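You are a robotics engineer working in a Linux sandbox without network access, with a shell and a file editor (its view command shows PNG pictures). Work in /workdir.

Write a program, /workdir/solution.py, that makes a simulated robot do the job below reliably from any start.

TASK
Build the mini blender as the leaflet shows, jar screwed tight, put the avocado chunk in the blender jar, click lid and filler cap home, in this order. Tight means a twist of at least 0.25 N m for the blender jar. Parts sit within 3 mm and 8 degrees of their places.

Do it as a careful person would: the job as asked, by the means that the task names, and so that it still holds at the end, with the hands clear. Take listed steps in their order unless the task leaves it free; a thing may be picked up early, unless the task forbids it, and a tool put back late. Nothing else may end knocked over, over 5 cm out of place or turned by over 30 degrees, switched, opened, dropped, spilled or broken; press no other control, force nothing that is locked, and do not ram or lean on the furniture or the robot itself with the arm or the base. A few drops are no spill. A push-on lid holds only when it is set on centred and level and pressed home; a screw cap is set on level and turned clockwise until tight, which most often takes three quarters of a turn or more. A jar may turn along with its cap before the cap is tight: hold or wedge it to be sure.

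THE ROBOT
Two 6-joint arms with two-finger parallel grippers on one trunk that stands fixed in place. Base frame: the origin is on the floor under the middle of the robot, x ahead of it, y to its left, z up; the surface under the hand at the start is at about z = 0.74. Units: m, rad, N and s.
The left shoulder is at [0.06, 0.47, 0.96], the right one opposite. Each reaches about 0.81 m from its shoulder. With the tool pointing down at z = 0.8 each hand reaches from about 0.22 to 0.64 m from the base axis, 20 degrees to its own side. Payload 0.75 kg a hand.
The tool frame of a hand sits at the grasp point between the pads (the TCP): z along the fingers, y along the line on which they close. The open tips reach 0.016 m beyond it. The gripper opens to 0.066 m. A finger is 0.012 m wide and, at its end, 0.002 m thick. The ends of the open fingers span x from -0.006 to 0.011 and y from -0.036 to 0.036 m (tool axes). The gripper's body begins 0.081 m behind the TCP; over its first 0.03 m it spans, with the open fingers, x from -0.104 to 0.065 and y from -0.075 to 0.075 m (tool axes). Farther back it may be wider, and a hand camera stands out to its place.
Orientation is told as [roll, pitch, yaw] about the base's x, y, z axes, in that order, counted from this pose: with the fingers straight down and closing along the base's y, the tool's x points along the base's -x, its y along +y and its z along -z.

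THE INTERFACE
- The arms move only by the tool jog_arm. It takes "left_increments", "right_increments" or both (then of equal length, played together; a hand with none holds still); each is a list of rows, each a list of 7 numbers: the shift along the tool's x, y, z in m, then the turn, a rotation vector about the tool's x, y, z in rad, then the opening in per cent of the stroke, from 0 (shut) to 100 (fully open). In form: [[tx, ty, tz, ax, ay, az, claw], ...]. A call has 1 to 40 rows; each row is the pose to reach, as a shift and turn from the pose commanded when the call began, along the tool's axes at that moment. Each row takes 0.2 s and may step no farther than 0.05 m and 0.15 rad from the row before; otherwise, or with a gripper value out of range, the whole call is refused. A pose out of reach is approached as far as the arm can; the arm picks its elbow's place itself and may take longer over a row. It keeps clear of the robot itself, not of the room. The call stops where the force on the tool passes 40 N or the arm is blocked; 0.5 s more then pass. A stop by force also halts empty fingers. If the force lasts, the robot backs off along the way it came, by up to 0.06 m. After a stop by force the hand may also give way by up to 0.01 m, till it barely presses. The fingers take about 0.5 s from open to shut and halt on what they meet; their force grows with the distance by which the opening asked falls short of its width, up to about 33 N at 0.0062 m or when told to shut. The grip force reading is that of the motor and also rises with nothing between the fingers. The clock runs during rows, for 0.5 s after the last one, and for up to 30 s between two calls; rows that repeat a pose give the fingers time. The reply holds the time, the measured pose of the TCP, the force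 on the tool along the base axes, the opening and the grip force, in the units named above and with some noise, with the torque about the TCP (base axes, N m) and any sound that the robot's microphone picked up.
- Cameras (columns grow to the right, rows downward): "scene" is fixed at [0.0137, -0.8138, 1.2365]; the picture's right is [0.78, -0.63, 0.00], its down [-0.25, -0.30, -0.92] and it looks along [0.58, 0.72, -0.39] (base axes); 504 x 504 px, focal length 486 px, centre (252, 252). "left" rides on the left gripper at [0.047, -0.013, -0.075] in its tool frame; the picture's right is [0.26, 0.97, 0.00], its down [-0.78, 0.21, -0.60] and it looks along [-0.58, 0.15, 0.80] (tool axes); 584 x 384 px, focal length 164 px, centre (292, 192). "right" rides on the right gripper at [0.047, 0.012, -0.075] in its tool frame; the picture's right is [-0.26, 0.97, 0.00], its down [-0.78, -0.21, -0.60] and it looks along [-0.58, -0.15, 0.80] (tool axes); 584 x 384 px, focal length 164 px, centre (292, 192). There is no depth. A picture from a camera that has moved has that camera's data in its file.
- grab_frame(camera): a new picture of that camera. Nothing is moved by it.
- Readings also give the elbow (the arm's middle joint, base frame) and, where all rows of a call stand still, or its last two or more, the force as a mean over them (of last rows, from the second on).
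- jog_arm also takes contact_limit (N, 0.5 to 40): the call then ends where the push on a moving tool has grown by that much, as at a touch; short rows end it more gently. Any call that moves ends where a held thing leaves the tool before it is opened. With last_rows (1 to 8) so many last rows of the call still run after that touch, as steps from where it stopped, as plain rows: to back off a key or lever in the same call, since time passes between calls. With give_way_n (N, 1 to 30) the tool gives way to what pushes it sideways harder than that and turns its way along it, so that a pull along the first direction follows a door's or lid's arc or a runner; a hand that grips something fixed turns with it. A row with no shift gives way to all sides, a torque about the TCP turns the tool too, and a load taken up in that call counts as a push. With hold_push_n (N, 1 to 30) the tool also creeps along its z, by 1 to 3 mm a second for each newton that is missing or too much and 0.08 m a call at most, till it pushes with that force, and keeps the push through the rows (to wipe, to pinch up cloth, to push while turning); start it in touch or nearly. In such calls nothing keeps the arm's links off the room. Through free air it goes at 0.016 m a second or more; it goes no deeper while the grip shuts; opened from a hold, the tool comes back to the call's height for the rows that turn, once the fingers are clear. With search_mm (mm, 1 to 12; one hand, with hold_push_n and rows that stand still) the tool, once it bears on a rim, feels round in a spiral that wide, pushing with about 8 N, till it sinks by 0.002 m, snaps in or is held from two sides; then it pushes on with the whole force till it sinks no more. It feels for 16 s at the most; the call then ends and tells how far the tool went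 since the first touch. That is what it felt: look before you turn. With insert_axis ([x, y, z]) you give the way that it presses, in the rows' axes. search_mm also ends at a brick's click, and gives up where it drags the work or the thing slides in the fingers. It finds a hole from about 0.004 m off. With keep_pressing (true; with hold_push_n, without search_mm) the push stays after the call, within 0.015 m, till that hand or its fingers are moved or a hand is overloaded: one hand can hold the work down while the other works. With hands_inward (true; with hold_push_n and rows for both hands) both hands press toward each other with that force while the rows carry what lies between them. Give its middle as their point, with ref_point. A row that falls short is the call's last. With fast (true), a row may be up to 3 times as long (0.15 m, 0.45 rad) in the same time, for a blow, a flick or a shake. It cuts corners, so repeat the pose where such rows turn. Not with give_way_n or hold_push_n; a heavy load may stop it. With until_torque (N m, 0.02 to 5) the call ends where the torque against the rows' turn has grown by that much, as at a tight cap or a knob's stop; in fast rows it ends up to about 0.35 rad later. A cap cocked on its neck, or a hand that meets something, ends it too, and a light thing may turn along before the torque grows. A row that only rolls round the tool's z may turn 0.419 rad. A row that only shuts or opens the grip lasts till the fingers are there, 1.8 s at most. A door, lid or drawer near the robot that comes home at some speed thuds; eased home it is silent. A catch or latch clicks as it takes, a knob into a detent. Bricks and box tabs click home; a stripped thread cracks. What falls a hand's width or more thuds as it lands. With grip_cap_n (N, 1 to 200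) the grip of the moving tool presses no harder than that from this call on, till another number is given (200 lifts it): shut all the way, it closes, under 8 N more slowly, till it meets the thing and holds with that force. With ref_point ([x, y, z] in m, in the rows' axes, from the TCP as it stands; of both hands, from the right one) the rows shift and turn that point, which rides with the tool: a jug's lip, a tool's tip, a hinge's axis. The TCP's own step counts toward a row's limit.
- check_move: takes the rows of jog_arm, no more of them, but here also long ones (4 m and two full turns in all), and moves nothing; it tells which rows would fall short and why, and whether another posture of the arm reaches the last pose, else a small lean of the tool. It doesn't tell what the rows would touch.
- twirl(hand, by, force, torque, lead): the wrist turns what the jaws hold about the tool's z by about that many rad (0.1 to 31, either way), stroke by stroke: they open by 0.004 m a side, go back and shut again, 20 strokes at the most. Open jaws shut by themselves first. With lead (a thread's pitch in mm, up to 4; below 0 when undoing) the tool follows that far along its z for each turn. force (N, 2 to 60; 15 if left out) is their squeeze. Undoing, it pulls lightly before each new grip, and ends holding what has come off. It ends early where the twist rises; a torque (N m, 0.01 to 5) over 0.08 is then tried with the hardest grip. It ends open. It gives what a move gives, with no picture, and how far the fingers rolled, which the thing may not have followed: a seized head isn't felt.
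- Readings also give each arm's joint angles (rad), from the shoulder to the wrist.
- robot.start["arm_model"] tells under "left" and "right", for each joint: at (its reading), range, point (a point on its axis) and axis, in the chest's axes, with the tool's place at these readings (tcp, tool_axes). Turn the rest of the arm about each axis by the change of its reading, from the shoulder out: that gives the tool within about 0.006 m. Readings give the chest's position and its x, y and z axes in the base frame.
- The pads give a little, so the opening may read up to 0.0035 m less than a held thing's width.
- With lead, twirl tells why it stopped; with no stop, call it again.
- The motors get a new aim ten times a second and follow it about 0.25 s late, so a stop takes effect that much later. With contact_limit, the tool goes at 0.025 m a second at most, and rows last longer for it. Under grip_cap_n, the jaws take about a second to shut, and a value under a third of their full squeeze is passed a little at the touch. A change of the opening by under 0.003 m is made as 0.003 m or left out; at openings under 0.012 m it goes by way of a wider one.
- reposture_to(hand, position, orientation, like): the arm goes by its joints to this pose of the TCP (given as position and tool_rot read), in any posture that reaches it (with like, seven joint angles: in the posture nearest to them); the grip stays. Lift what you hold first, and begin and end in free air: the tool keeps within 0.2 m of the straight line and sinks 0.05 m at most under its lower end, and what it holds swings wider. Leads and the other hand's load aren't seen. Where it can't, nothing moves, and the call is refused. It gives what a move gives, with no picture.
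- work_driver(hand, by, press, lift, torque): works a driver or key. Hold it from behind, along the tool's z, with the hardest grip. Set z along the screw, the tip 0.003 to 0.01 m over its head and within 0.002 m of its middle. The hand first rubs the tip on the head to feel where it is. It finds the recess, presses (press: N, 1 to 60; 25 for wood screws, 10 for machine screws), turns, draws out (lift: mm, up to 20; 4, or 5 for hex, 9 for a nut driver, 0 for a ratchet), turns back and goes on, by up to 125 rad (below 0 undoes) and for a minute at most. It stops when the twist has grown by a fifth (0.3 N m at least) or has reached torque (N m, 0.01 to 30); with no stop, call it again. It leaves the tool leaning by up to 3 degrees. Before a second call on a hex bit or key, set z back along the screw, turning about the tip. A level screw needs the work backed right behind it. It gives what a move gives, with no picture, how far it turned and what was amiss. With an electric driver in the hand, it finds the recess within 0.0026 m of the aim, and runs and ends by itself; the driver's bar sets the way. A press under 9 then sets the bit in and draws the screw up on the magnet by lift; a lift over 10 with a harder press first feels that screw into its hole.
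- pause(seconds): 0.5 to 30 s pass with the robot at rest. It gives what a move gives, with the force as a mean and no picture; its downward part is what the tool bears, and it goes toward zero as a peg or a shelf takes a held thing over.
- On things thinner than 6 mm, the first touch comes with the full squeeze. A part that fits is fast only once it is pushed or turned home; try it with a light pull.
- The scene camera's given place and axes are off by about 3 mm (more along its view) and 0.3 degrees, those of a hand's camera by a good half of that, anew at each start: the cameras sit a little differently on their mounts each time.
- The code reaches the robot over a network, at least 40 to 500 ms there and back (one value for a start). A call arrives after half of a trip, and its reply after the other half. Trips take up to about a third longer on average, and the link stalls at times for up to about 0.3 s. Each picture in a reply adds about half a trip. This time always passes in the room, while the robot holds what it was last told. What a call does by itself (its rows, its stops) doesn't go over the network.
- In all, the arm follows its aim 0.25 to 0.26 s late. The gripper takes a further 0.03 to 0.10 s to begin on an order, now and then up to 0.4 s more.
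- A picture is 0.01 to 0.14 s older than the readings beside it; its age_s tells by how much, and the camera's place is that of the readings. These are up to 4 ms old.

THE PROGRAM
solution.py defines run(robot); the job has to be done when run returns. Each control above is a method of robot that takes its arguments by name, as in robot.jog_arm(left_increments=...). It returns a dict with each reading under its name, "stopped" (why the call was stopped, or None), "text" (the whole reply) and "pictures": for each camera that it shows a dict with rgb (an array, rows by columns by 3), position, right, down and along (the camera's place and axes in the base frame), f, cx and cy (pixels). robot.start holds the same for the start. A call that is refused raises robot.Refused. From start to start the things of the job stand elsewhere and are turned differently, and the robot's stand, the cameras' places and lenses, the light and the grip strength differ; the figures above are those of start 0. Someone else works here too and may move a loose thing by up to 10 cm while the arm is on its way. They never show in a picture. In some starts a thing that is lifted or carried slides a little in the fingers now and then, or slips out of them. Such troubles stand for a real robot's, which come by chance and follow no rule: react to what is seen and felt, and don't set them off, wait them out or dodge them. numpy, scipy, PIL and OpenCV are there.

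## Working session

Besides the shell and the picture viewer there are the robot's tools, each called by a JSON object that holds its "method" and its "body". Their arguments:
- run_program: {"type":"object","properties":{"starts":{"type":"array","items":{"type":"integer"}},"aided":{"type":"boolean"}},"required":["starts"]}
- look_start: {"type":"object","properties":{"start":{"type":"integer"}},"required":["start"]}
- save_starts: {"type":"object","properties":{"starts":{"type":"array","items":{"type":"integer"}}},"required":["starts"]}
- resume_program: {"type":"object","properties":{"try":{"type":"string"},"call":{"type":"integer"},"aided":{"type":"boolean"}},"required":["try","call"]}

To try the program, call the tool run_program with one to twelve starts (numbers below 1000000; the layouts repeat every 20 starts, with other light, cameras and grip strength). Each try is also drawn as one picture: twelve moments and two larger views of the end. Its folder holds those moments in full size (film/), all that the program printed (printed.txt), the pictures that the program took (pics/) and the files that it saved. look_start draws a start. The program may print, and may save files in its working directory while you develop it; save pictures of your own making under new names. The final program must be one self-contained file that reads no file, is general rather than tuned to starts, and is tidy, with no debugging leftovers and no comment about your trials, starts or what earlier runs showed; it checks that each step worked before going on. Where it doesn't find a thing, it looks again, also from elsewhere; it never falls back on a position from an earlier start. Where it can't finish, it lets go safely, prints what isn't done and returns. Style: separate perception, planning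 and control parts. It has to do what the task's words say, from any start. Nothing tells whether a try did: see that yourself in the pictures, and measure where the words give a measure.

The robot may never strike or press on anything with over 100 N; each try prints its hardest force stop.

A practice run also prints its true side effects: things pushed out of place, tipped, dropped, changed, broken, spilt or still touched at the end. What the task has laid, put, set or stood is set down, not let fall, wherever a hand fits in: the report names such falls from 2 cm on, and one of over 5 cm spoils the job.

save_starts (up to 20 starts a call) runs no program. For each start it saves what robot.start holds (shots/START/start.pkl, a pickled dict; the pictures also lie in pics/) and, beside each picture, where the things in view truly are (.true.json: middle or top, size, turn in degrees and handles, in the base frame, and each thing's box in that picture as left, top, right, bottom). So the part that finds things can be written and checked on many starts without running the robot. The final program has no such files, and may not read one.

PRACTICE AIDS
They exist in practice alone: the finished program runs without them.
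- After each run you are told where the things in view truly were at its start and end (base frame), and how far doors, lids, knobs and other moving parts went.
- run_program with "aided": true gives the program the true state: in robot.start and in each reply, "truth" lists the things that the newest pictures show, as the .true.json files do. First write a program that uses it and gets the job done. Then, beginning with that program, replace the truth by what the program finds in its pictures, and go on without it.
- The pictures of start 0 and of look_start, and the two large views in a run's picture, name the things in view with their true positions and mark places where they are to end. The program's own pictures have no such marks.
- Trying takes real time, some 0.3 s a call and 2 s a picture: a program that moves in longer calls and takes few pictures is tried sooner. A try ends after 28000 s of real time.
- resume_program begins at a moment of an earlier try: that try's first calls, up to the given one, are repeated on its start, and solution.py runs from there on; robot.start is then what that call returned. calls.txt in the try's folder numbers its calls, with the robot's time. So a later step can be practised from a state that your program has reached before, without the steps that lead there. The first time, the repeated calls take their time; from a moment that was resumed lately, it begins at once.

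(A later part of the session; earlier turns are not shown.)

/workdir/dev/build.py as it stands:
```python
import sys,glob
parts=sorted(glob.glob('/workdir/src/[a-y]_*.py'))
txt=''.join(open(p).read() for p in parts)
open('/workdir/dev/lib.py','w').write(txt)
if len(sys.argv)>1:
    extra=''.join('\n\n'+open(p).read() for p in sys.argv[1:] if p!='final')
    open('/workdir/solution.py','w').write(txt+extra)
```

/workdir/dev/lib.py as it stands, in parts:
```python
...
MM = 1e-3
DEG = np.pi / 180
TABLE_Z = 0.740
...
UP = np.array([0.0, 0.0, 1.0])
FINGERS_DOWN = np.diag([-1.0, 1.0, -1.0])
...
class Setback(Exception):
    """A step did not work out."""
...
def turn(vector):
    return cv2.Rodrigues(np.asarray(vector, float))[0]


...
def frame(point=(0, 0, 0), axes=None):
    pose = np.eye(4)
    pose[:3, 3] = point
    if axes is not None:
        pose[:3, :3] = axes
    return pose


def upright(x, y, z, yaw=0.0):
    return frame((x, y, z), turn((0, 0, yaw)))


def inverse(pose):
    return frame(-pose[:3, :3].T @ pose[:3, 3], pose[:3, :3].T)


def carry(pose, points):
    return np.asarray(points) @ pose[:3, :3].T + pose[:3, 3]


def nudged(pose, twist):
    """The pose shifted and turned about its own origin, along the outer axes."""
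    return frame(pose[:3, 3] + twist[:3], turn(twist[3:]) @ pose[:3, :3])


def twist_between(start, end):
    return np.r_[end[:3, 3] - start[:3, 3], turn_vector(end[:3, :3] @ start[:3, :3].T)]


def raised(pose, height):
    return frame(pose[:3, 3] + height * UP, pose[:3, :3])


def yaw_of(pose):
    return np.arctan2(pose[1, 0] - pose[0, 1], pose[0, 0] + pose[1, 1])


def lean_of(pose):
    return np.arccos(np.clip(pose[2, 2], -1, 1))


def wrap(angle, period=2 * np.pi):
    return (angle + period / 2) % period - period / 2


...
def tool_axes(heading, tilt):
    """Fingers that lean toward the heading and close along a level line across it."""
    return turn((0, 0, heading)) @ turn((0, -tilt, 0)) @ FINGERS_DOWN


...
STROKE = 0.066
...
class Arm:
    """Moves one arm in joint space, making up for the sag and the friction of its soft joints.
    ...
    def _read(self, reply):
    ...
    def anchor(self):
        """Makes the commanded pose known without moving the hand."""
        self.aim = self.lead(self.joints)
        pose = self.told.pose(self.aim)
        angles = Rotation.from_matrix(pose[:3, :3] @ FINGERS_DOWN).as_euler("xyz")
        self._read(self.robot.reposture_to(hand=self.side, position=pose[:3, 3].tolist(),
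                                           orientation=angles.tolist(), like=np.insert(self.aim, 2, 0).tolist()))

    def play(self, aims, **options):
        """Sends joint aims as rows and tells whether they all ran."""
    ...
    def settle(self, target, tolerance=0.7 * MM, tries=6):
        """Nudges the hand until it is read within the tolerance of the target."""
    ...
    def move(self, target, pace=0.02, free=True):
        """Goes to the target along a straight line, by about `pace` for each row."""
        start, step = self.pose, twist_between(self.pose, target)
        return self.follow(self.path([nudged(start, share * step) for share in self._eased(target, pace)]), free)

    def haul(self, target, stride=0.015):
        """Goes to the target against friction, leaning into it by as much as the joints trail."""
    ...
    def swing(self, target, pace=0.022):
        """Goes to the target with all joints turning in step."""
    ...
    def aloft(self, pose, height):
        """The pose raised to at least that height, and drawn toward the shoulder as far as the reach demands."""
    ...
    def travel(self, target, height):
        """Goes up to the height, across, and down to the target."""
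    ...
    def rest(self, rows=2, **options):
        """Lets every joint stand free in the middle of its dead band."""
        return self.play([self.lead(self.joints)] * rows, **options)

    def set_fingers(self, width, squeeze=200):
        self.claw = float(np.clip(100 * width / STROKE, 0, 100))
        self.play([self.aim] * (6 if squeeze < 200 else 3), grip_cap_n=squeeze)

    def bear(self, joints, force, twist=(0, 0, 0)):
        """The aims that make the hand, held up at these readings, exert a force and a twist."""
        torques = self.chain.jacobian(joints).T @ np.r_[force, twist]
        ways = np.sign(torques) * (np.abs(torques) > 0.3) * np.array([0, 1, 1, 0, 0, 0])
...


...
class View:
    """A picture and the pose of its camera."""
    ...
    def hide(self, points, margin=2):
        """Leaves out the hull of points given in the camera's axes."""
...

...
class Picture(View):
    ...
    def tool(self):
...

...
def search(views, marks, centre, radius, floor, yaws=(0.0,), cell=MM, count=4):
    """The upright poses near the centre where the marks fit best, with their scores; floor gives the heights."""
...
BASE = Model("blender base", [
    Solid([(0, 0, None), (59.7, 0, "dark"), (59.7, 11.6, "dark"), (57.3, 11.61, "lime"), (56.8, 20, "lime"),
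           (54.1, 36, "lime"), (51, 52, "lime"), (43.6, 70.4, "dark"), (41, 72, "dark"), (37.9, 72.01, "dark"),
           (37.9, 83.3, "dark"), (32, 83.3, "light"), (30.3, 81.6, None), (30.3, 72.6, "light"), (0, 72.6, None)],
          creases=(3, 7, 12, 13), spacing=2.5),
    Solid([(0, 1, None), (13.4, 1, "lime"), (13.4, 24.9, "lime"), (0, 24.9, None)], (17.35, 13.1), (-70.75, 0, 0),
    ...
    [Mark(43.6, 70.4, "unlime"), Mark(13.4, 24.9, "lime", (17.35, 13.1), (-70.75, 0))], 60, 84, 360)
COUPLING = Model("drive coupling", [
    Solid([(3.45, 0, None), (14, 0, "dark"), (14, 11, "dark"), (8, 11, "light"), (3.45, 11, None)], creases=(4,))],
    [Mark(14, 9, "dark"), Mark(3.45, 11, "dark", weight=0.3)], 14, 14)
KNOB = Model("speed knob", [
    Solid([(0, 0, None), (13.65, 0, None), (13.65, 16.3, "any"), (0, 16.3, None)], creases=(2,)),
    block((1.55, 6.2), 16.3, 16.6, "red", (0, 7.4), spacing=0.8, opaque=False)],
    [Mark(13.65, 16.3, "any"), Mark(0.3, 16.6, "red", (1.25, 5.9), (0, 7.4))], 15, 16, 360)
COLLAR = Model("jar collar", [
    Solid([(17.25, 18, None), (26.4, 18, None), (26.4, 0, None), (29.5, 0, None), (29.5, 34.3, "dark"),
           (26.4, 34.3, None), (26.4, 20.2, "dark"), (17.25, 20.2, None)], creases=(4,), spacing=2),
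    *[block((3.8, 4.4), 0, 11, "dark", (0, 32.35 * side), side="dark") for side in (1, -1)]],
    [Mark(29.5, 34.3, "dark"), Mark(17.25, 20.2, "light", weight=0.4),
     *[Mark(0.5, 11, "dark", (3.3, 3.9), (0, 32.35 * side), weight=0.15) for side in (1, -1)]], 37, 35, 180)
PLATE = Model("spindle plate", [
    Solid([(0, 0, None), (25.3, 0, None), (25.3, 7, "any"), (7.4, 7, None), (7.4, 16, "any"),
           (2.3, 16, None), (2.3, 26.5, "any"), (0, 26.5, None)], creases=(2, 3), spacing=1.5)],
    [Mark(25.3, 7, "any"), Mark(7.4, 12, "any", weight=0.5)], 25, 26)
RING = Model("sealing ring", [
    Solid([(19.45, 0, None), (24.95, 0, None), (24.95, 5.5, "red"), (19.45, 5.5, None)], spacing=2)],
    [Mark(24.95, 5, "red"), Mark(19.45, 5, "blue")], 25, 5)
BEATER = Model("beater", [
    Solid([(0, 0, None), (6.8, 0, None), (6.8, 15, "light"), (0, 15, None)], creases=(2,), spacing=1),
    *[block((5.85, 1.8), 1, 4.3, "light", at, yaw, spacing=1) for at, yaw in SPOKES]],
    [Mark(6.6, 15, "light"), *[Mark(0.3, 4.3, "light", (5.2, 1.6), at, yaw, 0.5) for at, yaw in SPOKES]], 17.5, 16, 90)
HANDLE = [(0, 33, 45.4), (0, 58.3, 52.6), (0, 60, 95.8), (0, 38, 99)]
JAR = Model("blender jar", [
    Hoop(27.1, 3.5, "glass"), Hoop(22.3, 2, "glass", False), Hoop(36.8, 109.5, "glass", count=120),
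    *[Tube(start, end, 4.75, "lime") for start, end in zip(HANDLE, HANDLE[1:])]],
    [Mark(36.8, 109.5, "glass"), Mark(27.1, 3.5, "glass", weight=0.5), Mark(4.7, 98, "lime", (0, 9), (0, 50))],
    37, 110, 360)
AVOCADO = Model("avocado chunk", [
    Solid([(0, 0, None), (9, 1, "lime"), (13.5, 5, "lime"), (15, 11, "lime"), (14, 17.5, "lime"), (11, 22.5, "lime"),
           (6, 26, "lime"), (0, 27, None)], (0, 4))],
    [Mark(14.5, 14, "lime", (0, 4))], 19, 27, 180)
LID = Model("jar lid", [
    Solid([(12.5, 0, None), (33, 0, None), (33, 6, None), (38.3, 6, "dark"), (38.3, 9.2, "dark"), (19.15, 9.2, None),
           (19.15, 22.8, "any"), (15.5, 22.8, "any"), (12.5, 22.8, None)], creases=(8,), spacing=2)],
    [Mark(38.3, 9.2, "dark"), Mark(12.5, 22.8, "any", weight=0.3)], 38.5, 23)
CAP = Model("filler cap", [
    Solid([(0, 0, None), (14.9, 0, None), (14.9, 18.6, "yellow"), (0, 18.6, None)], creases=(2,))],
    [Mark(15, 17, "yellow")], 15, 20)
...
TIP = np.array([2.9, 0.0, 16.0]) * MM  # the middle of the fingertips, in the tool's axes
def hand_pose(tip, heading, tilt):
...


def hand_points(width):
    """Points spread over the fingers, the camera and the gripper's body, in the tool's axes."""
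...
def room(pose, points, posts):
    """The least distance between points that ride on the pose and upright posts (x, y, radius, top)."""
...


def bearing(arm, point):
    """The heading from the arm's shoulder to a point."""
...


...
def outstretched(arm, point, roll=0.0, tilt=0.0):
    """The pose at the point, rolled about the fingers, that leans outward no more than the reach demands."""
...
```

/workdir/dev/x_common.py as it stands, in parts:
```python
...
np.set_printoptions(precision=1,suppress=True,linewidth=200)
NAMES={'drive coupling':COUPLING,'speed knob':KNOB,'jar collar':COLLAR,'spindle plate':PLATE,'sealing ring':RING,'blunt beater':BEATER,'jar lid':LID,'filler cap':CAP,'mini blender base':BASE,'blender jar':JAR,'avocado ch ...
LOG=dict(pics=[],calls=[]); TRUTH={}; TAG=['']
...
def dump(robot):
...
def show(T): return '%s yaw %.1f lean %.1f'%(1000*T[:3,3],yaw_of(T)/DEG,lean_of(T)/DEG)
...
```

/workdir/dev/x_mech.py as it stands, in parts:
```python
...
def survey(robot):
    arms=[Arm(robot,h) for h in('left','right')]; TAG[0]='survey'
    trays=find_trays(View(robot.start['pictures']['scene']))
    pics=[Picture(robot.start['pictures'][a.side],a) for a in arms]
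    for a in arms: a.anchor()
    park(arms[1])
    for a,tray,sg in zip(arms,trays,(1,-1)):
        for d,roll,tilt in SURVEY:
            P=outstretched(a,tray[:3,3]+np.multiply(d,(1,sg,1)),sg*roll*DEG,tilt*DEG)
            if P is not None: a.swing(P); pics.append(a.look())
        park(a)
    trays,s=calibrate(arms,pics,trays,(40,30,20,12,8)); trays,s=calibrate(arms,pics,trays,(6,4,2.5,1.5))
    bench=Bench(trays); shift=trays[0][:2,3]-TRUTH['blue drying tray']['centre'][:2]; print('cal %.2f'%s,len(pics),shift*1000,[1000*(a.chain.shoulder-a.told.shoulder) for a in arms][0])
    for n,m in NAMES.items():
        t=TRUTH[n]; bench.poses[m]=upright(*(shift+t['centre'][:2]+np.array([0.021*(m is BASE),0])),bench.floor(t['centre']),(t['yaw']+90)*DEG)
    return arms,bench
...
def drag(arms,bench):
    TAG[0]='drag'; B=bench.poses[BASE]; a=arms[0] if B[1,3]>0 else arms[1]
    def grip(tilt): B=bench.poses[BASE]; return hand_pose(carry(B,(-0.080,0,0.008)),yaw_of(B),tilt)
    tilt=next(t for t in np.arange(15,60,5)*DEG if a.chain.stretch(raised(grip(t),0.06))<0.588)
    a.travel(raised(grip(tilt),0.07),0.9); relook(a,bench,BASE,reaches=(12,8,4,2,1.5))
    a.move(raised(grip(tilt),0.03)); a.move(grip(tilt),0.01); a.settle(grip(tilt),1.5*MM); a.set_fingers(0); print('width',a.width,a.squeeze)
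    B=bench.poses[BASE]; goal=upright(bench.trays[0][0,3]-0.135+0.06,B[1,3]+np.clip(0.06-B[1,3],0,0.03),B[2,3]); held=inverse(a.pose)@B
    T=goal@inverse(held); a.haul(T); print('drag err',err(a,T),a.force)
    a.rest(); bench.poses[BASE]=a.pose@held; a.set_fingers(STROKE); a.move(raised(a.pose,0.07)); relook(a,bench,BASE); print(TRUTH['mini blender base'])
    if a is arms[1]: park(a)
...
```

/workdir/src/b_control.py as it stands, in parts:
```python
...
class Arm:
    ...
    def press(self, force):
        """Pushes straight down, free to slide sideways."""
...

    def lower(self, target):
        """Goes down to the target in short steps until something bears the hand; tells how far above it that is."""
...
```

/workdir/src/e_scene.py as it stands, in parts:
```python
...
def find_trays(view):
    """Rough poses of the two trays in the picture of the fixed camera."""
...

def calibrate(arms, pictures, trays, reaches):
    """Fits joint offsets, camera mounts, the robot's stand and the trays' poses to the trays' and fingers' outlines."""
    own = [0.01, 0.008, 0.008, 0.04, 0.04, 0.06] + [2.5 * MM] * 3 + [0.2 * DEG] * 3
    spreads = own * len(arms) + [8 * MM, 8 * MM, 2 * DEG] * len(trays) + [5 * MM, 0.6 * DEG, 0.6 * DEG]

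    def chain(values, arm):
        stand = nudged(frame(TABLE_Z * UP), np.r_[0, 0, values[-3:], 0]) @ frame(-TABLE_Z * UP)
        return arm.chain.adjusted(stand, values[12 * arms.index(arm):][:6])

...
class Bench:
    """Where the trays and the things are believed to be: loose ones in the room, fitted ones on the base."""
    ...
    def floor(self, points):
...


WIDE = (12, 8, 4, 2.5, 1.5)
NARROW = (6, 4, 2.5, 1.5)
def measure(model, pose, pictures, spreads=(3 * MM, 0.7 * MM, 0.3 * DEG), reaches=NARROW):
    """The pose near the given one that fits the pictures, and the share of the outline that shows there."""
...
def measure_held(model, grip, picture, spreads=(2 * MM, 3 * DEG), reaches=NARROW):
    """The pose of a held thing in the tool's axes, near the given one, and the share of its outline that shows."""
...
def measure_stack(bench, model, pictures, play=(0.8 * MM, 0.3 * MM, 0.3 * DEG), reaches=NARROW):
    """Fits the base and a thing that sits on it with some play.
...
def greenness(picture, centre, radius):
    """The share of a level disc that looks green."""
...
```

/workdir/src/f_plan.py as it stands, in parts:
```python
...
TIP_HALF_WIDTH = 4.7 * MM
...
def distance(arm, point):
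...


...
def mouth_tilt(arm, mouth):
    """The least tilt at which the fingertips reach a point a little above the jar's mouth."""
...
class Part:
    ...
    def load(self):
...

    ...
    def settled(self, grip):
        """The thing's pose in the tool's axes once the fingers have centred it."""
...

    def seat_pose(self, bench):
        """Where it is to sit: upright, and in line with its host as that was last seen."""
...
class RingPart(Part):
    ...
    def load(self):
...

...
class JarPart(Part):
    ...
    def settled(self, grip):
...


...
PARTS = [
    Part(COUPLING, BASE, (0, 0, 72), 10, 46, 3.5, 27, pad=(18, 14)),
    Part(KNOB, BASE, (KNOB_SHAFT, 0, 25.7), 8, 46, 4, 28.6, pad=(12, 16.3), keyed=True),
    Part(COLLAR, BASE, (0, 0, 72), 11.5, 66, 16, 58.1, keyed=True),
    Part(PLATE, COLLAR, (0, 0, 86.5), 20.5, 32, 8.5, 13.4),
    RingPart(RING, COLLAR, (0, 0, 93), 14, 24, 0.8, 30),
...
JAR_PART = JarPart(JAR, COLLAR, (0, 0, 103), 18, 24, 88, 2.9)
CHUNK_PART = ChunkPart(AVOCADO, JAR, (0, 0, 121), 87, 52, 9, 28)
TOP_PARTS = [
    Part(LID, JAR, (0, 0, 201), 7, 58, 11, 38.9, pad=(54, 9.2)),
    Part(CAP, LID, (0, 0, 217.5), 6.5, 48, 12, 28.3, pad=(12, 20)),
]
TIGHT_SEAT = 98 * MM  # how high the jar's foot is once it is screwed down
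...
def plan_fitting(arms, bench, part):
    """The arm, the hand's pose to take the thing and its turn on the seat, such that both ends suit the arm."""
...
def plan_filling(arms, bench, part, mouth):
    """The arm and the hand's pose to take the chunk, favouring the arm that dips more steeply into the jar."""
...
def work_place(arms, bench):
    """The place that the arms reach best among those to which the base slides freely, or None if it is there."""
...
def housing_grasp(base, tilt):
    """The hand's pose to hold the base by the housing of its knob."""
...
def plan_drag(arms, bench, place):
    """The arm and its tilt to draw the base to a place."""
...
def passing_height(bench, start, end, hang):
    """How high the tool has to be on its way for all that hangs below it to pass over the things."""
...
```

```bash
cd /workdir; cat >> src/e_scene.py <<'E'


def candidates(bench, model, pictures, centre, radius):
    """Poses near the centre, clear of the other things, at which the thing may stand; best first, with their support."""
    posts, found = bench.posts([model]), []
    for _, pose in search(pictures, model.marks, centre, radius, bench.floor, model.yaws, count=6):
        if np.all(np.linalg.norm(posts[:, :2] - pose[:2, 3], axis=1) > posts[:, 2] + 0.5 * model.radius):
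            found.append(measure(model, pose, pictures))
    return sorted(found, key=lambda candidate: -candidate[1])
E
cat > src/g_job.py <<'E'


# ======================================================================================
# The job
# ======================================================================================

# Offsets from a tray's middle (y away from the robot's middle), rolls and tilts (degrees) of the first looks.
SURVEY = [((0.04, 0, 0.19), 0, 0), ((0.07, 0.05, 0.16), 50, 15), ((-0.02, -0.1, 0.2), -60, 0),
          ((-0.08, 0, 0.16), 100, 0), ((0.07, 0, 0.16), -110, 10), ((-0.1, 0.03, 0.2), 0, 30),
          ((-0.05, 0.08, 0.16), 150, 0)]
SEEN = 0.3  # the share of its outline that has to show for a thing to count as seen
ATTEMPTS = 5
TIGHT = 0.45  # N m


class Hold:
    """A thing in a hand, with its pose in the tool's axes."""

    def __init__(self, arm, part, pose):
        self.arm, self.part, self.origin = arm, part, pose
        self.grip = part.settled(inverse(arm.pose) @ pose)
        self.seen, self.support = measure_held(part.model, self.grip, arm.look())
        arm.load = part.load

    @property
    def hang(self):
        """How far the thing reaches below the tool."""
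        return self.arm.pose[2, 3] - carry(self.arm.pose @ self.grip, self.part.model.corners)[:, 2].min()

    def look(self):
        """Takes a picture, follows any slide of the thing in the fingers, and leaves the thing out of the picture."""
        model, picture = self.part.model, self.arm.look()
        seen, support = measure_held(model, self.seen, picture, reaches=WIDE)
        slide = twist_between(self.seen, seen)
        if model is JAR:
            if support > SEEN:
                self.grip = self.seen = seen
            return picture
        if min(support, self.support) > SEEN and max(np.linalg.norm(slide[:3]) / (1.2 * MM),
                                                     np.linalg.norm(slide[3:]) / (2.5 * DEG)) > 1:
            self.grip, self.seen = nudged(self.grip, slide), seen
        picture.hide(carry(inverse(self.arm.mount) @ self.grip, model.corners))
        return picture


class Job:
    """Carries out the steps, checks each, and tries again where one fails."""

    def __init__(self, robot):
        self.robot = robot
        self.arms = [Arm(robot, side) for side in ("left", "right")]
        self.bench = Bench([])
        self.busy = None  # the arm that is not parked
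        self.hold = None

    # ---- getting about

    def hang(self, arm):
        return max(TIP[2], self.hold.hang if self.hold and self.hold.arm is arm else 0.0)

    def park(self, arm):
        spot = frame(arm.chain.shoulder + (0.27, 0, 0.02), FINGERS_DOWN)
        arm.travel(spot, max(0.95, passing_height(self.bench, arm.pose[:3, 3], spot[:3, 3], self.hang(arm))))
        self.busy = None

    def go(self, arm, target):
        if self.busy not in (None, arm):
            self.park(self.busy)
        self.busy = arm
        arm.travel(target, passing_height(self.bench, arm.pose[:3, 3], target[:3, 3], self.hang(arm)))

    def rise(self, arm, height):
        arm.move(arm.aloft(raised(arm.pose, height), 0.0), 8 * MM)

    # ---- finding things

    def survey(self):
        """Looks at both trays from several sides, calibrates the arms by them, and notes where things seem to be."""
        trays = find_trays(View(self.robot.start["pictures"]["scene"]))
        pictures = []
        for arm in self.arms:
            arm.anchor()
            pictures.append(arm.look())
        self.park(self.arms[1])
        for arm, tray, side in zip(self.arms, trays, (1, -1)):
            for offset, roll, tilt in SURVEY:
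                pose = outstretched(arm, tray[:3, 3] + np.multiply(offset, (1, side, 1)), side * roll * DEG, tilt * DEG)
                if pose is not None:
                    arm.swing(pose)
                    pictures.append(arm.look())
            self.park(arm)
        for reaches in ((40, 30, 20, 12, 8), NARROW):
            trays, support = calibrate(self.arms, pictures, trays, reaches)
        if support < 0.6:
            raise Setback("the trays do not show where they should")
        self.bench = Bench(trays)
        self.take_stock(pictures)

    def take_stock(self, pictures):
        blue, pink = (tray[:3, 3] for tray in self.bench.trays)
        zones = [((blue + pink) / 2, [BASE]), (pink, [JAR, LID, AVOCADO, CAP]),
                 (blue, [COLLAR, RING, COUPLING, KNOB, PLATE, BEATER])]
        for centre, models in zones:
            near = [picture for picture in pictures if np.linalg.norm(picture.pose[:2, 3] - centre[:2]) < 0.25]
            for model in models:
                for pose, support in candidates(self.bench, model, near, centre, 0.23)[:1]:
                    if support > SEEN:
                        self.bench.loose[model] = pose
        for model in (BASE, JAR):
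            if model not in self.bench.loose:
                self.find(model)

    def look_over(self, point, height, roll=0.0):
        """A picture from above the point, or None if it is out of reach."""
        arm = self.hold.arm if self.hold else min(self.arms, key=lambda arm: distance(arm, point))
        hang = self.hang(arm)
        level = max(TABLE_Z + max(0.09, height + 0.04) + hang, passing_height(self.bench, point, point, hang))
        pose = outstretched(arm, np.r_[point[:2], level], roll)
        if pose is None:
            return None
        self.go(arm, pose)
        return self.hold.look() if self.hold else arm.look()

    def find(self, model):
        """Looks for a thing, first where it was last believed to be, then ever farther from there."""
        blue, pink = (tray[:3, 3] for tray in self.bench.trays)
        last = self.bench.loose.pop(model, frame(pink if model in (JAR, LID, AVOCADO, CAP) else blue))[:3, 3]
        spots = [np.array([x, y, TABLE_Z]) for x in blue[0] + np.array([-0.13, 0, 0.11])
                 for y in np.arange(pink[1] - 0.15, blue[1] + 0.25, 0.12)]
        for spot in [last] + sorted(spots, key=lambda spot: np.linalg.norm(spot - last))[:12]:
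            picture = self.look_over(spot, model.height)
            if picture is None:
                continue
            for pose, support in candidates(self.bench, model, [picture], spot, 0.13)[:2]:
                closer = self.look_over(pose[:3, 3], model.height, 60 * DEG) if support > 0.7 * SEEN else None
                for pose, support in candidates(self.bench, model, [closer], pose[:3, 3], 0.02)[:1] if closer else []:
                    if support > SEEN:
                        self.bench.loose[model] = pose
                        return
        raise Setback(f"the {model.name} is not to be found")

    def approach(self, model, plan, hover):
        """Goes above a grasp and looks; plans anew until the thing is seen where the plan has it."""
        for _ in range(4):
            if model not in self.bench.loose:
                self.find(model)
            believed = self.bench.loose[model]
            arm, hand, *rest = plan()
            if arm.width < STROKE - 3 * MM:
                arm.set_fingers(STROKE)
            self.go(arm, arm.aloft(raised(hand, hover), 0.0))
            pose, support = measure(model, believed, [arm.look()], reaches=WIDE)
            if support < SEEN:
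                self.find(model)
                continue
            self.bench.loose[model] = pose
            change = twist_between(believed, pose)
            if np.linalg.norm(change[:3]) < 6 * MM and abs(change[5]) < 15 * DEG:
                return (arm, pose @ inverse(believed) @ hand, *rest)
        raise Setback(f"the {model.name} is not where it seems to be")

    def watch(self, host, picture):
        """Brings the poses of the base and of a thing on it up to date; tells whether they show."""
        base, pose, support, _ = measure_stack(self.bench, host, [picture], reaches=(8, 5, 3, 2, 1.5))
        if support < SEEN:
            return False
        self.bench.loose[BASE] = base
        if host is not BASE:
            self.bench.fitted[host] = pose
        return True

    # ---- handling things

    def draw_base(self):
        """Slides the base, held by its housing, to where both arms can work on it from above."""
        place = work_place(self.arms, self.bench)
        if place is None:
            return

        def plan():
            arm, tilt = plan_drag(self.arms, self.bench, place)
            return arm, housing_grasp(self.bench.loose[BASE], tilt)

        arm, hand = self.approach(BASE, plan, 0.07)
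        place = work_place(self.arms, self.bench)
        if place is None:
            return
        arm.move(raised(hand, 0.025))
        arm.settle(raised(hand, 0.025), 1.5 * MM)
        arm.move(hand, 0.01)
        arm.settle(hand, 1.5 * MM, 3)
        arm.set_fingers(0.0)
        if abs(arm.width - 54 * MM) > 5 * MM:
            arm.set_fingers(STROKE)
            raise Setback("the fingers missed the base")
        grip = inverse(arm.pose) @ self.bench.loose[BASE]
        arm.haul(place @ inverse(grip))
        arm.rest()
        pose = arm.pose @ grip
        self.bench.loose[BASE] = upright(*pose[:2, 3], place[2, 3], yaw_of(pose))
        arm.set_fingers(STROKE)
        self.rise(arm, 0.07)
        if not self.watch(BASE, arm.look()):
            self.find(BASE)

    def take(self, arm, part, hand):
        above = raised(hand, part.model.height - part.tip + 5 * MM)
        arm.set_fingers(part.opening)
        arm.move(above, 0.01)
        arm.settle(above, 1.2 * MM)
        arm.move(hand, 4 * MM, free=False)
        arm.settle(hand, MM, 4)
        arm.set_fingers(part.closing, part.squeeze)
        if not part.load[0] < arm.width < part.load[1]:
            arm.set_fingers(part.opening)
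            raise Setback("the fingers missed it")
        self.hold = Hold(arm, part, self.bench.loose.pop(part.model))
        self.rise(arm, 0.03)

    def let_go(self):
        """Opens the fingers, draws them clear of the thing, and gives its pose."""
        arm, part, pose = self.hold.arm, self.hold.part, self.hold.arm.pose @ self.hold.grip
        self.hold = arm.load = None
        arm.rest()
        arm.set_fingers(part.release)
        self.rise(arm, part.model.height - part.tip + 8 * MM)
        return pose

    def insert(self, spin):
        """Carries the held part to its seat and lowers it in; where it is blocked, tries a little to the side."""
        hold = self.hold
        arm, part = hold.arm, hold.part

        def target(gap=0.0, shift=(0, 0)):
            seat = frame((*shift, gap)) @ part.seat_pose(self.bench)
            return seat @ upright(0, 0, 0, spin) @ inverse(hold.grip)

        def lookout():
            pose = target(part.entry + 25 * MM)
            if part.model is LID:
                side = pose[:3, 1] * np.sign(pose[:3, 1] @ (arm.chain.shoulder - pose[:3, 3]))
                pose = frame(0.07 * side * (1, 1, 0)) @ pose
            return arm.aloft(pose, 0.0)

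        self.go(arm, lookout())
        if not self.watch(part.host, hold.look()):
            self.find(BASE)
            self.go(arm, lookout())
            if not self.watch(part.host, hold.look()):
                raise Setback("its seat does not show")
        gap = part.entry + 4 * MM
        for shift in np.array([(0, 0), (0, 0), (2, 0), (-2, 0), (0, 2), (0, -2)]) * MM:
            arm.move(target(gap + 2 * MM, shift), 8 * MM)
            picture = hold.look()
            if part.model is not LID:
                self.watch(part.host, picture)
            arm.settle(target(gap, shift))
            height = arm.lower(target(0.0, shift))
            if height < -8 * MM:
                raise Setback("its seat is not there")
            if height < (part.entry - 2 * MM if part.pad is not None else 2.5 * MM):
                return
        raise Setback("it does not go in")

    def press_until_click(self, arm, clicks, forces):
        for force in forces:
            if arm.clicks > clicks:
                break
            arm.press(force)

    def press_home(self, arm, part, clicks):
        """Presses on top of a push fit with the fingertips, and checks by click and height that it is home."""
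        opening, top = part.pad
        seat, axes = part.seat_pose(self.bench), arm.pose[:3, :3]
        tip = seat[:3, 3] + (top + TIP_HALF_WIDTH * abs(axes[2, 0])) * UP
        hand = frame(tip - axes @ TIP, axes)
        arm.set_fingers(opening)
        arm.settle(raised(hand, 7 * MM), MM)
        arm.lower(hand)
        arm.press(20)
        self.press_until_click(arm, clicks, (26, 31, 36, 44, 52))
        arm.press(5)
        height = arm.pose[2, 3] - hand[2, 3]
        arm.rest()
        self.rise(arm, 0.012)
        if abs(height) > (3 * MM if arm.clicks > clicks else MM):
            raise Setback("it does not click home")

    def inspect(self, arm, part):
        """Checks from above that the part lies on its seat."""
        self.rise(arm, 0.015)
        arm.set_fingers(STROKE)
        base, pose, _, support = measure_stack(self.bench, part.model, [arm.look()], (1.5 * MM, MM, 2 * DEG))
        off = np.linalg.norm(pose[:2, 3] - part.seat[:2])
        if support < 0.7 * SEEN or off > 3.5 * MM or lean_of(pose) > 7 * DEG:
            raise Setback("it is not seen on its seat")
        self.bench.loose[BASE], self.bench.fitted[part.model] = base, upright(*pose[:2, 3], part.seat[2], yaw_of(pose))

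    # ---- the steps

    def fit(self, part):
        model, bench = part.model, self.bench
        if JAR not in bench.fitted:
            self.draw_base()
        hover = max(0.035, model.height - part.tip + 0.022)
        arm, hand, spin = self.approach(model, lambda: plan_fitting(self.arms, bench, part), hover)
        self.take(arm, part, hand)
        clicks = arm.clicks
        self.insert(spin)
        if part.pad is not None:
            arm.load = None
            self.press_until_click(arm, clicks, (10, 15, 20, 25))
        pose = self.let_go()
        bench.fitted[model] = upright(*part.seat, yaw_of(inverse(bench.loose[BASE]) @ pose))
        try:
            if part.pad is not None:
                self.press_home(arm, part, clicks)
            self.inspect(arm, part)
        except Setback:
            if arm.clicks == clicks:
                bench.loose[model] = bench.loose[BASE] @ bench.fitted.pop(model)
                raise

    def mouth(self):
        return carry(self.bench.loose[BASE], np.array([0, 0, self.bench.fitted[JAR][2, 3] + JAR.height]))

    def tighten(self):
        """Wedges the fingers into the jar's mouth and turns it clockwise, stroke by stroke, until it is tight."""
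        arm = min(self.arms, key=lambda arm: mouth_tilt(arm, self.mouth()))
        tilt = mouth_tilt(arm, self.mouth())

        def wedge(roll, lift=0.0):
            axes = tool_axes(bearing(arm, self.mouth()), tilt) @ turn((0, 0, roll))
            return frame(self.mouth() + lift * UP - axes @ (TIP - 11 * MM * UP), axes)

        self.go(arm, wedge(-2.5, 28 * MM))
        arm.set_fingers(52 * MM)
        if not self.watch(JAR, arm.look()):
            self.find(BASE)
            raise Setback("the jar is not where it was")
        turned, twist, force = 0.0, 0.0, 9.0
        for _ in range(5):
            roll = -2.5
            arm.swing(wedge(roll, 18 * MM))
            arm.settle(wedge(roll, 16 * MM), MM)
            if arm.lower(wedge(roll, -10 * MM)) < 0:
                raise Setback("the fingers find no hold in the jar")
            arm.press(force)
            start = arm.joints[5]
            while roll < 2.3 and twist < TIGHT:
                step = 0.04 if twist > 0.18 else 0.15 if turned + roll > 1.5 else 0.45
                force = min(force + (twist > 0.18), 22)
                lift = arm.pose[2, 3] - wedge(roll)[2, 3]
                path = arm.path([wedge(roll + share * step, lift) for share in (0.33, 0.67, 1, 1)])
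                arm.play([arm.bear(joints, -force * UP) for joints in path])
                roll, twist = roll + step, arm.twist
            angle = start - arm.joints[5]
            turned += angle
            self.bench.fitted[JAR] = self.bench.fitted[JAR] @ upright(0, 0, 0, -angle)
            arm.rest()
            arm.set_fingers(42 * MM)
            self.rise(arm, 0.022)
            arm.set_fingers(52 * MM)
            if twist >= TIGHT:
                self.bench.fitted[JAR][2, 3] = TIGHT_SEAT
                self.watch(JAR, arm.look())
                return
        raise Setback("it does not get tight")

    def fill(self):
        """Takes the chunk gently and lets it go as deep in the jar as the fingers fit."""
        part = CHUNK_PART
        arm, hand = self.approach(AVOCADO, lambda: plan_filling(self.arms, self.bench, part, self.mouth()), 0.04)
        self.take(arm, part, hand)

        def dip(depth):
            mouth = self.mouth()
            return hand_pose(mouth, bearing(arm, mouth), mouth_tilt(arm, mouth), depth)

        self.go(arm, dip(-20 * MM))
        if not self.watch(JAR, self.hold.look()):
            self.find(BASE)
            raise Setback("the jar is not where it was")
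        arm.move(dip(0.0), 6 * MM)
        arm.settle(dip(0.0), MM)
        arm.move(dip(31 * MM), 4 * MM, free=False)
        self.hold = arm.load = None
        arm.set_fingers(arm.width + 6 * MM, part.squeeze)
        arm.move(dip(-20 * MM), 6 * MM, free=False)
        arm.set_fingers(STROKE)
        picture = arm.look()
        self.watch(JAR, picture)
        if greenness(picture, self.mouth() - 0.07 * UP, 15 * MM) < 0.25:
            self.bench.loose[AVOCADO] = frame(self.mouth() * (1, 1, 0) + TABLE_Z * UP)
            raise Setback("it is not seen in the jar")

    def recover(self):
        """After a setback: sets down what is held where it was taken, and lifts the hand."""
        hold = self.hold
        if hold and hold.arm.load:
            try:
                self.go(hold.arm, hold.arm.aloft(raised(hold.origin @ inverse(hold.grip), 0.02), 0.0))
                hold.arm.lower(hold.origin @ inverse(hold.grip))
                pose = self.let_go()
                self.bench.loose[hold.part.model] = upright(*pose[:2, 3], hold.origin[2, 3], yaw_of(pose))
            except Setback as trouble:
                print(f"Setting down the {hold.part.model.name}: {trouble}.")
        if self.hold:
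            pose = hold.arm.pose @ hold.grip
            self.bench.loose[hold.part.model] = upright(*pose[:2, 3], self.bench.floor(pose[:3, 3]), yaw_of(pose))
            self.hold = hold.arm.load = None
            hold.arm.set_fingers(hold.part.release)
        if self.busy:
            self.busy.anchor()
            self.rise(self.busy, 0.03)

    def attempt(self, name, step):
        for _ in range(ATTEMPTS):
            try:
                step()
                return True
            except Setback as trouble:
                print(f"{name}: {trouble}.")
            try:
                self.recover()
            except Setback as trouble:
                print(f"{name}, while recovering: {trouble}.")
        return False

    def steps(self):
        def fitting(part):
            return f"Fit the {part.model.name}", lambda: self.fit(part)

        return [("Look over the table", self.survey), *map(fitting, PARTS), fitting(JAR_PART),
                ("Screw the jar tight", self.tighten), ("Put the avocado chunk in", self.fill), *map(fitting, TOP_PARTS)]

    def work(self):
        steps = self.steps()
        while steps and self.attempt(*steps[0]):
            steps.pop(0)
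        if self.busy:
            self.attempt("Clear the hands", lambda: self.park(self.busy))
        print("Not done: " + "; ".join(name for name, _ in steps) + "." if steps else "The job is done.")


def run(robot):
    Job(robot).work()
E
cat > dev/x_log.py <<'E'
import pickle, time, traceback
np.set_printoptions(precision=1,suppress=True,linewidth=200)
NAMES={'drive coupling':COUPLING,'speed knob':KNOB,'jar collar':COLLAR,'spindle plate':PLATE,'sealing ring':RING,'blunt beater':BEATER,'jar lid':LID,'filler cap':CAP,'mini blender base':BASE,'blender jar':JAR,'avocado chunk':AVOCADO}
TNAME={m:n for n,m in NAMES.items()}; MODELS={m.name:m for m in NAMES.values()}
LOG=dict(pics=[],calls=[],meas=[],cps=[]); TRUTH={}; TAG=['']; JOB=[None]; LINES=[]
_print=print
def note(*a): LINES.append('[%d] '%(JOB[0].robot.n if JOB[0] else 0)+' '.join(str(x) for x in a))
def print(*a): _print('[%d]'%(JOB[0].robot.n if JOB[0] else 0),*a); note('!!',*a)
def truth_of(rep): return {t['name']:t for t in rep.get('truth',[]) if 'centre' in t}
class Proxy:
    def __init__(s,robot,start=None,n=0): s._r=robot; s.start=start or robot.start; s.n=n; s.Refused=robot.Refused; TRUTH.update(truth_of(s.start)); TRUTH.update(truth_of(robot.start))
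    def __getattr__(s,k):
        f=getattr(s._r,k)
        def g(**kw):
            s.n+=1; rep=f(**kw); new=truth_of(rep); j=JOB[0]
            for n,t in new.items():
                if n in NAMES and n in TRUTH and not(j.hold and j.hold.part.model is NAMES[n]) and NAMES[n] not in j.bench.fitted and np.linalg.norm(np.subtract(t['centre'],TRUTH[n]['centre']))>0.004: note('MOVED',n,TRUTH[n]['centre'],'->',t['centre'],'yaw',TRUTH[n]['yaw'],t['yaw'],'tilt',t['tilt'])
            TRUTH.update(new)
            LOG['calls'].append((s.n,TAG[0],k,kw,{a:b for a,b in rep.items() if a not in('pictures','truth')}))
            if rep.get('stopped'): note('stopped: %s'%str(rep['stopped'])[:150])
            for l in rep['text'].split('\n'):
                if 'heard' in l.lower(): note(l[:100])
            s.last=rep; return rep
        return g
def arm_state(a): return dict(chain=dict(a.chain.__dict__),mount=a.mount,trim=a.trim.copy(),aim=a.aim,claw=a.claw,clicks=a.clicks,reply={k:v for k,v in a.reply.items() if k not in('pictures','truth')})
def set_state(a,s):
    a.chain=copy.copy(a.chain); a.chain.__dict__.update(s['chain']); a.mount=s['mount']; a.trim=s['trim']; a.aim=s['aim']; a.claw=s['claw']; a.clicks=s['clicks']; a._read(s['reply'])
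def bench_state(b): return dict(trays=b.trays,loose={m.name:p.copy() for m,p in b.loose.items()},fitted={m.name:p.copy() for m,p in b.fitted.items()})
def true_pose(m):
    n=TNAME[m]; b=JOB[0].bench
    if n not in TRUTH or not b.trays: return None
    t=TRUTH[n]; shift=b.trays[0][:2,3]-TRUTH['blue drying tray']['centre'][:2]; z=t['centre'][2]-t['size'][2]/2; f=b.floor(np.array(t['centre']))
    return upright(*(shift+t['centre'][:2]),f if abs(z-f)<2*MM else z,(t['yaw']+90)*DEG)@frame((0.021*(m is BASE),-0.016*(m is JAR),0))
def terr(m,P):
    T=true_pose(m)
    if T is None: return ''
    return 'err %s'%(1000*(P[:3,3]-T[:3,3]))+(' %.0f'%(wrap(yaw_of(P)-yaw_of(T),m.period)/DEG) if m.period else '')+' tilt %.0f/%s'%(lean_of(P)/DEG,TRUTH[TNAME[m]]['tilt'])
def wrapf(owner,name,after):
    f=owner[name] if isinstance(owner,dict) else getattr(owner,name)
    def g(*a,**k):
        r=f(*a,**k); after(r,*a,**k); return r
    owner.__setitem__(name,g) if isinstance(owner,dict) else setattr(owner,name,g)
def _look(p,a):
    d=dict(a.robot.last['pictures'][a.side]); d['rgb']=np.asarray(d['rgb'],np.uint8); j=JOB[0]; p.index=len(LOG['pics'])
    LOG['pics'].append(dict(n=a.robot.n,tag=TAG[0],side=a.side,data=d,arm=arm_state(a),truth=dict(TRUTH),bench=bench_state(j.bench),hold=j.hold and (j.hold.part.model.name,j.hold.grip.copy())))
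wrapf(Arm,'look',_look); G=globals(); QUIET=[0]
wrapf(G,'calibrate',lambda r,*a: note('cal %.2f'%r[1]))
def _m(r,m,pose,pics,*a,**k):
    if k.get('reaches')==WIDE: note('see #%d'%pics[-1].index,m.name,'%.2f'%r[1],1000*twist_between(pose,r[0])[:3],terr(m,r[0]))
wrapf(G,'measure',_m)
wrapf(G,'candidates',lambda r,b,m,pics,c,rad: note('cand #%d'%pics[-1].index,m.name,' '.join('%.2f'%s for _,s in r[:3]),terr(m,r[0][0]) if r else ''))
def _h(r,m,grip,p,*a,**k):
    e=twist_between(grip,r[0]); h=JOB[0].hold; note('held #%d %.2f'%(p.index,r[1]),1000*e[:3],e[3:]/DEG,'w%.1f'%(1000*p.width),terr(m,p.tool@h.grip) if h else '')
wrapf(G,'measure_held',_h)
wrapf(G,'measure_stack',lambda r,b,m,pics,*a,**k: note('stack #%d'%pics[-1].index,m.name,'%.2f %.2f'%r[2:],1000*twist_between(b.loose[BASE],r[0])[:3],'on',1000*r[1][:3,3],terr(m,r[0]@r[1])))
wrapf(G,'greenness',lambda r,*a: note('green %.2f'%r))
wrapf(G,'work_place',lambda r,arms,b: r is None or note('place',1000*r[:3,3],'from',1000*b.loose[BASE][:3,3]))
def _p(r,arms,b,part,*a):
    note('plan',r[0].side,'tilt %.0f roll %.0f'%((np.pi-lean_of(r[1]))/DEG,wrap(yaw_of(r[1]@frame(axes=FINGERS_DOWN))-bearing(r[0],r[1][:3,3]))/DEG),'room %.0f'%(1000*room(carry(r[1],hand_points(part.opening)),b.posts([part.model]))),np.array(r[2:])/DEG)
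wrapf(G,'plan_fitting',_p); wrapf(G,'plan_filling',_p)
wrapf(Arm,'lower',lambda r,a,T: note('lower',1000*twist_between(T,a.pose)[:3],'F%.0f w%.1f'%(a.force[2],1000*a.width)))
wrapf(Arm,'press',lambda r,a,f: f==5 or note('press %d z %.1f F%.0f'%(f,1000*(carry(a.pose,TIP)[2]-TABLE_Z),a.force[2])))
wrapf(Arm,'haul',lambda r,a,T: note('haul err',1000*twist_between(T,a.pose)[:3]))
wrapf(Arm,'settle',lambda r,a,T,*k: r or note('unsettled',1000*twist_between(T,a.pose)[:3]))
_tw=Arm.twist.fget; TW=[]
Arm.twist=property(lambda a:(TW.append(round(float(_tw(a)),2)),TW[-1])[1])
wrapf(Job,'tighten',lambda r,j: note('twists',len(TW),TW[-8:],'max early',max(TW[:-6] or [0])))
_attempt=Job.attempt
def attempt(j,name,step):
    TAG[0]=name.split()[-1] if name[0]=='F' else name.split()[0]; note('=====',name,'t=%.0f'%max(a.reply['time_s'] for a in j.arms))
    LOG['cps'].append(dict(name=name,n=j.robot.n,arms=[arm_state(a) for a in j.arms],bench=bench_state(j.bench),busy=j.busy and j.busy.side,truth=dict(TRUTH)))
    return _attempt(j,name,step)
Job.attempt=attempt
RESUME=None; HOOKS=[]
def run(robot):
    if RESUME:
        L=pickle.load(open('/workdir/runs/%s/log.pkl'%RESUME[0],'rb')); c=[c for c in L['cps'] if c['n']==RESUME[1]][0]; TRUTH.update(c['truth'])
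        j=JOB[0]=Job(Proxy(robot,L['start'],c['n'])); TRUTH.update(c['truth'])
        for a,s in zip(j.arms,c['arms']): set_state(a,s)
        b=j.bench; b.trays=c['bench']['trays']; b.loose={MODELS[k]:p for k,p in c['bench']['loose'].items()}; b.fitted={MODELS[k]:p for k,p in c['bench']['fitted'].items()}
        j.busy=next((a for a in j.arms if a.side==c['busy']),None); steps=j.steps(); k=[n for n,_ in steps].index(c['name']); j.steps=lambda: steps[k:k+(RESUME[2] if len(RESUME)>2 else 99)]
    else: j=JOB[0]=Job(Proxy(robot))
    t0=time.process_time()
    try: j.work()
    except Exception: _print(traceback.format_exc()[-700:])
    finally:
        note('cpu %.0f'%(time.process_time()-t0)); LOG['start']=j.robot.start; pickle.dump(LOG,open('log.pkl','wb')); open('notes.txt','w').write('\n'.join(LINES)+'\n')
E
cat > dev/x_aid.py <<'E'
_stock=Job.take_stock
def stock(j,pictures):
    for m in NAMES.values():
        if true_pose(m) is not None: j.bench.loose[m]=true_pose(m)
    TAG[0]='sweep'; blue=j.bench.trays[0][:3,3]
    for d in ((-0.11,0,0),(0,0,0),(0,0.12,0),(-0.11,0.12,0)): j.look_over(blue+d,0.02)
Job.take_stock=stock
def find(j,m):
    note('FIND',m.name); last=j.bench.loose.pop(m,None); TAG[0]+='?'
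    if last is not None: j.look_over(last[:3,3],m.height)
    j.look_over(true_pose(m)[:3,3],m.height,60*DEG); j.bench.loose[m]=true_pose(m)
Job.find=find
E
python3 dev/build.py dev/x_log.py dev/x_aid.py; cat > /tmp/t.py <<'E'
import sys; sys.path.insert(0,'/workdir/dev')
from lib import *; import pickle,json,glob,time
np.set_printoptions(precision=0,suppress=True)
NAMES={'drive coupling':COUPLING,'speed knob':KNOB,'jar collar':COLLAR,'spindle plate':PLATE,'sealing ring':RING,'blunt beater':BEATER,'jar lid':LID,'filler cap':CAP,'mini blender base':BASE,'blender jar':JAR,'avocado chunk':AVOCADO}
class R: pass
for s in map(int,sys.argv[1:]):
    r=R(); r.start=pickle.load(open(f'/workdir/shots/{s}/start.pkl','rb')); arms=[Arm(r,h) for h in('left','right')]; d={}
    for f in glob.glob(f'/workdir/shots/{s}/pics/*.true.json'):
        T=json.load(open(f)); T=T if isinstance(T,list) else T.get('things',T); d.update({t['name']:t for t in T if 'centre' in t})
    b=Bench([upright(*d[n]['centre'][:2],TABLE_Z,(d[n]['yaw']+90)*DEG) for n in('blue drying tray','pink drying tray')])
    for n,m in NAMES.items():
        if n in d: t=d[n]; b.loose[m]=upright(*t['centre'][:2],b.floor(np.array(t['centre'])),(t['yaw']+90)*DEG)@frame((0.021*(m is BASE),-0.016*(m is JAR),0))
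    t0=time.time(); P=work_place(arms,b); a,t=plan_drag(arms,b,P); out=['%d %s>%s %s%d'%(s,1000*b.loose[BASE][:2,3],1000*P[:2,3],a.side[0],t/DEG)]; b.loose[BASE]=P; out.append(str(work_place(arms,b) is None)[0])
    for part in PARTS+[JAR_PART,CHUNK_PART]+TOP_PARTS:
        m=part.model; mouth=carry(P,0.208*UP)
        try:
            pl=plan_filling(arms,b,part,mouth) if m is AVOCADO else plan_fitting(arms,b,part)
            out.append('%s:%s%.0f/%.0f'%(m.name.split()[-1][:3],pl[0].side[0],(np.pi-lean_of(pl[1]))/DEG,min(99,1000*room(carry(pl[1],hand_points(part.opening)),b.posts([m])))))
        except Exception as e: out.append(m.name+' FAIL '+repr(e))
        b.loose.pop(m,None)
        if m is not AVOCADO: b.fitted[m]=frame(part.seat)
    print(*out,'w',[round(mouth_tilt(a,mouth+0.005*UP)/DEG) for a in arms],'%.0fs'%(time.time()-t0))
E
python3 /tmp/t.py 0 2 3 6 7 10 14 17 18
```

```text
0 [516. -28.]>[370. -13.] r14 T cou:l3/14 kno:l0/25 col:l3/48 pla:l3/49 rin:l3/90 bea:l3/99 jar:r5/78 chu:r0/24 lid:r6/42 cap:r9/99 w [8, 2] 3s
2 [466. -78.]>[320. -38.] r14 T cou:l0/12 kno:l0/40 col:l0/32 pla:l3/50 rin:l3/75 bea:l3/99 jar:r5/78 chu:r0/38 lid:r0/46 cap:r0/99 w [7, 0] 3s
3 [516. 122.]>[370.  82.] l14 T cou:l0/14 kno:l0/36 col:l0/52 pla:l0/47 rin:l0/86 bea:l0/99 jar:r24/79 chu:l6/10 lid:r27/33 cap:r30/99 w [0, 21] 4s
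6 [466. 122.]>[330. 112.] l14 T cou:l0/14 kno:l0/59 col:l0/55 pla:l0/47 rin:l0/95 bea:l0/99 jar:r27/78 chu:l0/12 lid:l24/18 cap:l18/72 w [0, 23] 4s
7 [466. -78.]>[320. -38.] r14 T cou:l0/12 kno:l0/37 col:l0/32 pla:l3/50 rin:l3/79 bea:l3/99 jar:r5/75 chu:r0/55 lid:r0/64 cap:r0/99 w [7, 0] 3s
10 [466. 122.]>[320.  77.] l14 T cou:l0/14 kno:l0/47 col:l0/42 pla:l0/47 rin:l0/78 bea:l0/99 jar:r16/76 chu:l3/10 lid:r21/34 cap:r24/99 w [0, 15] 4s
14 [516.  72.]>[370.  57.] l14 T cou:l0/14 kno:l0/19 col:l0/56 pla:l0/48 rin:l0/99 bea:l0/99 jar:r19/75 chu:r0/14 lid:r21/24 cap:r24/99 w [0, 16] 3s
17 [516. -78.]>[370. -38.] r14 T cou:l9/15 kno:l0/61 col:l9/31 pla:l9/52 rin:l9/77 bea:l9/72 jar:r5/73 chu:r0/44 lid:r3/60 cap:r3/99 w [13, 0] 3s
18 [566.  72.]>[420.  62.] l14 T cou:l0/14 kno:l0/47 col:l0/55 pla:l0/48 rin:l0/78 bea:l0/99 jar:r27/79 chu:r0/11 lid:r30/28 cap:r33/99 w [0, 23] 4s
```

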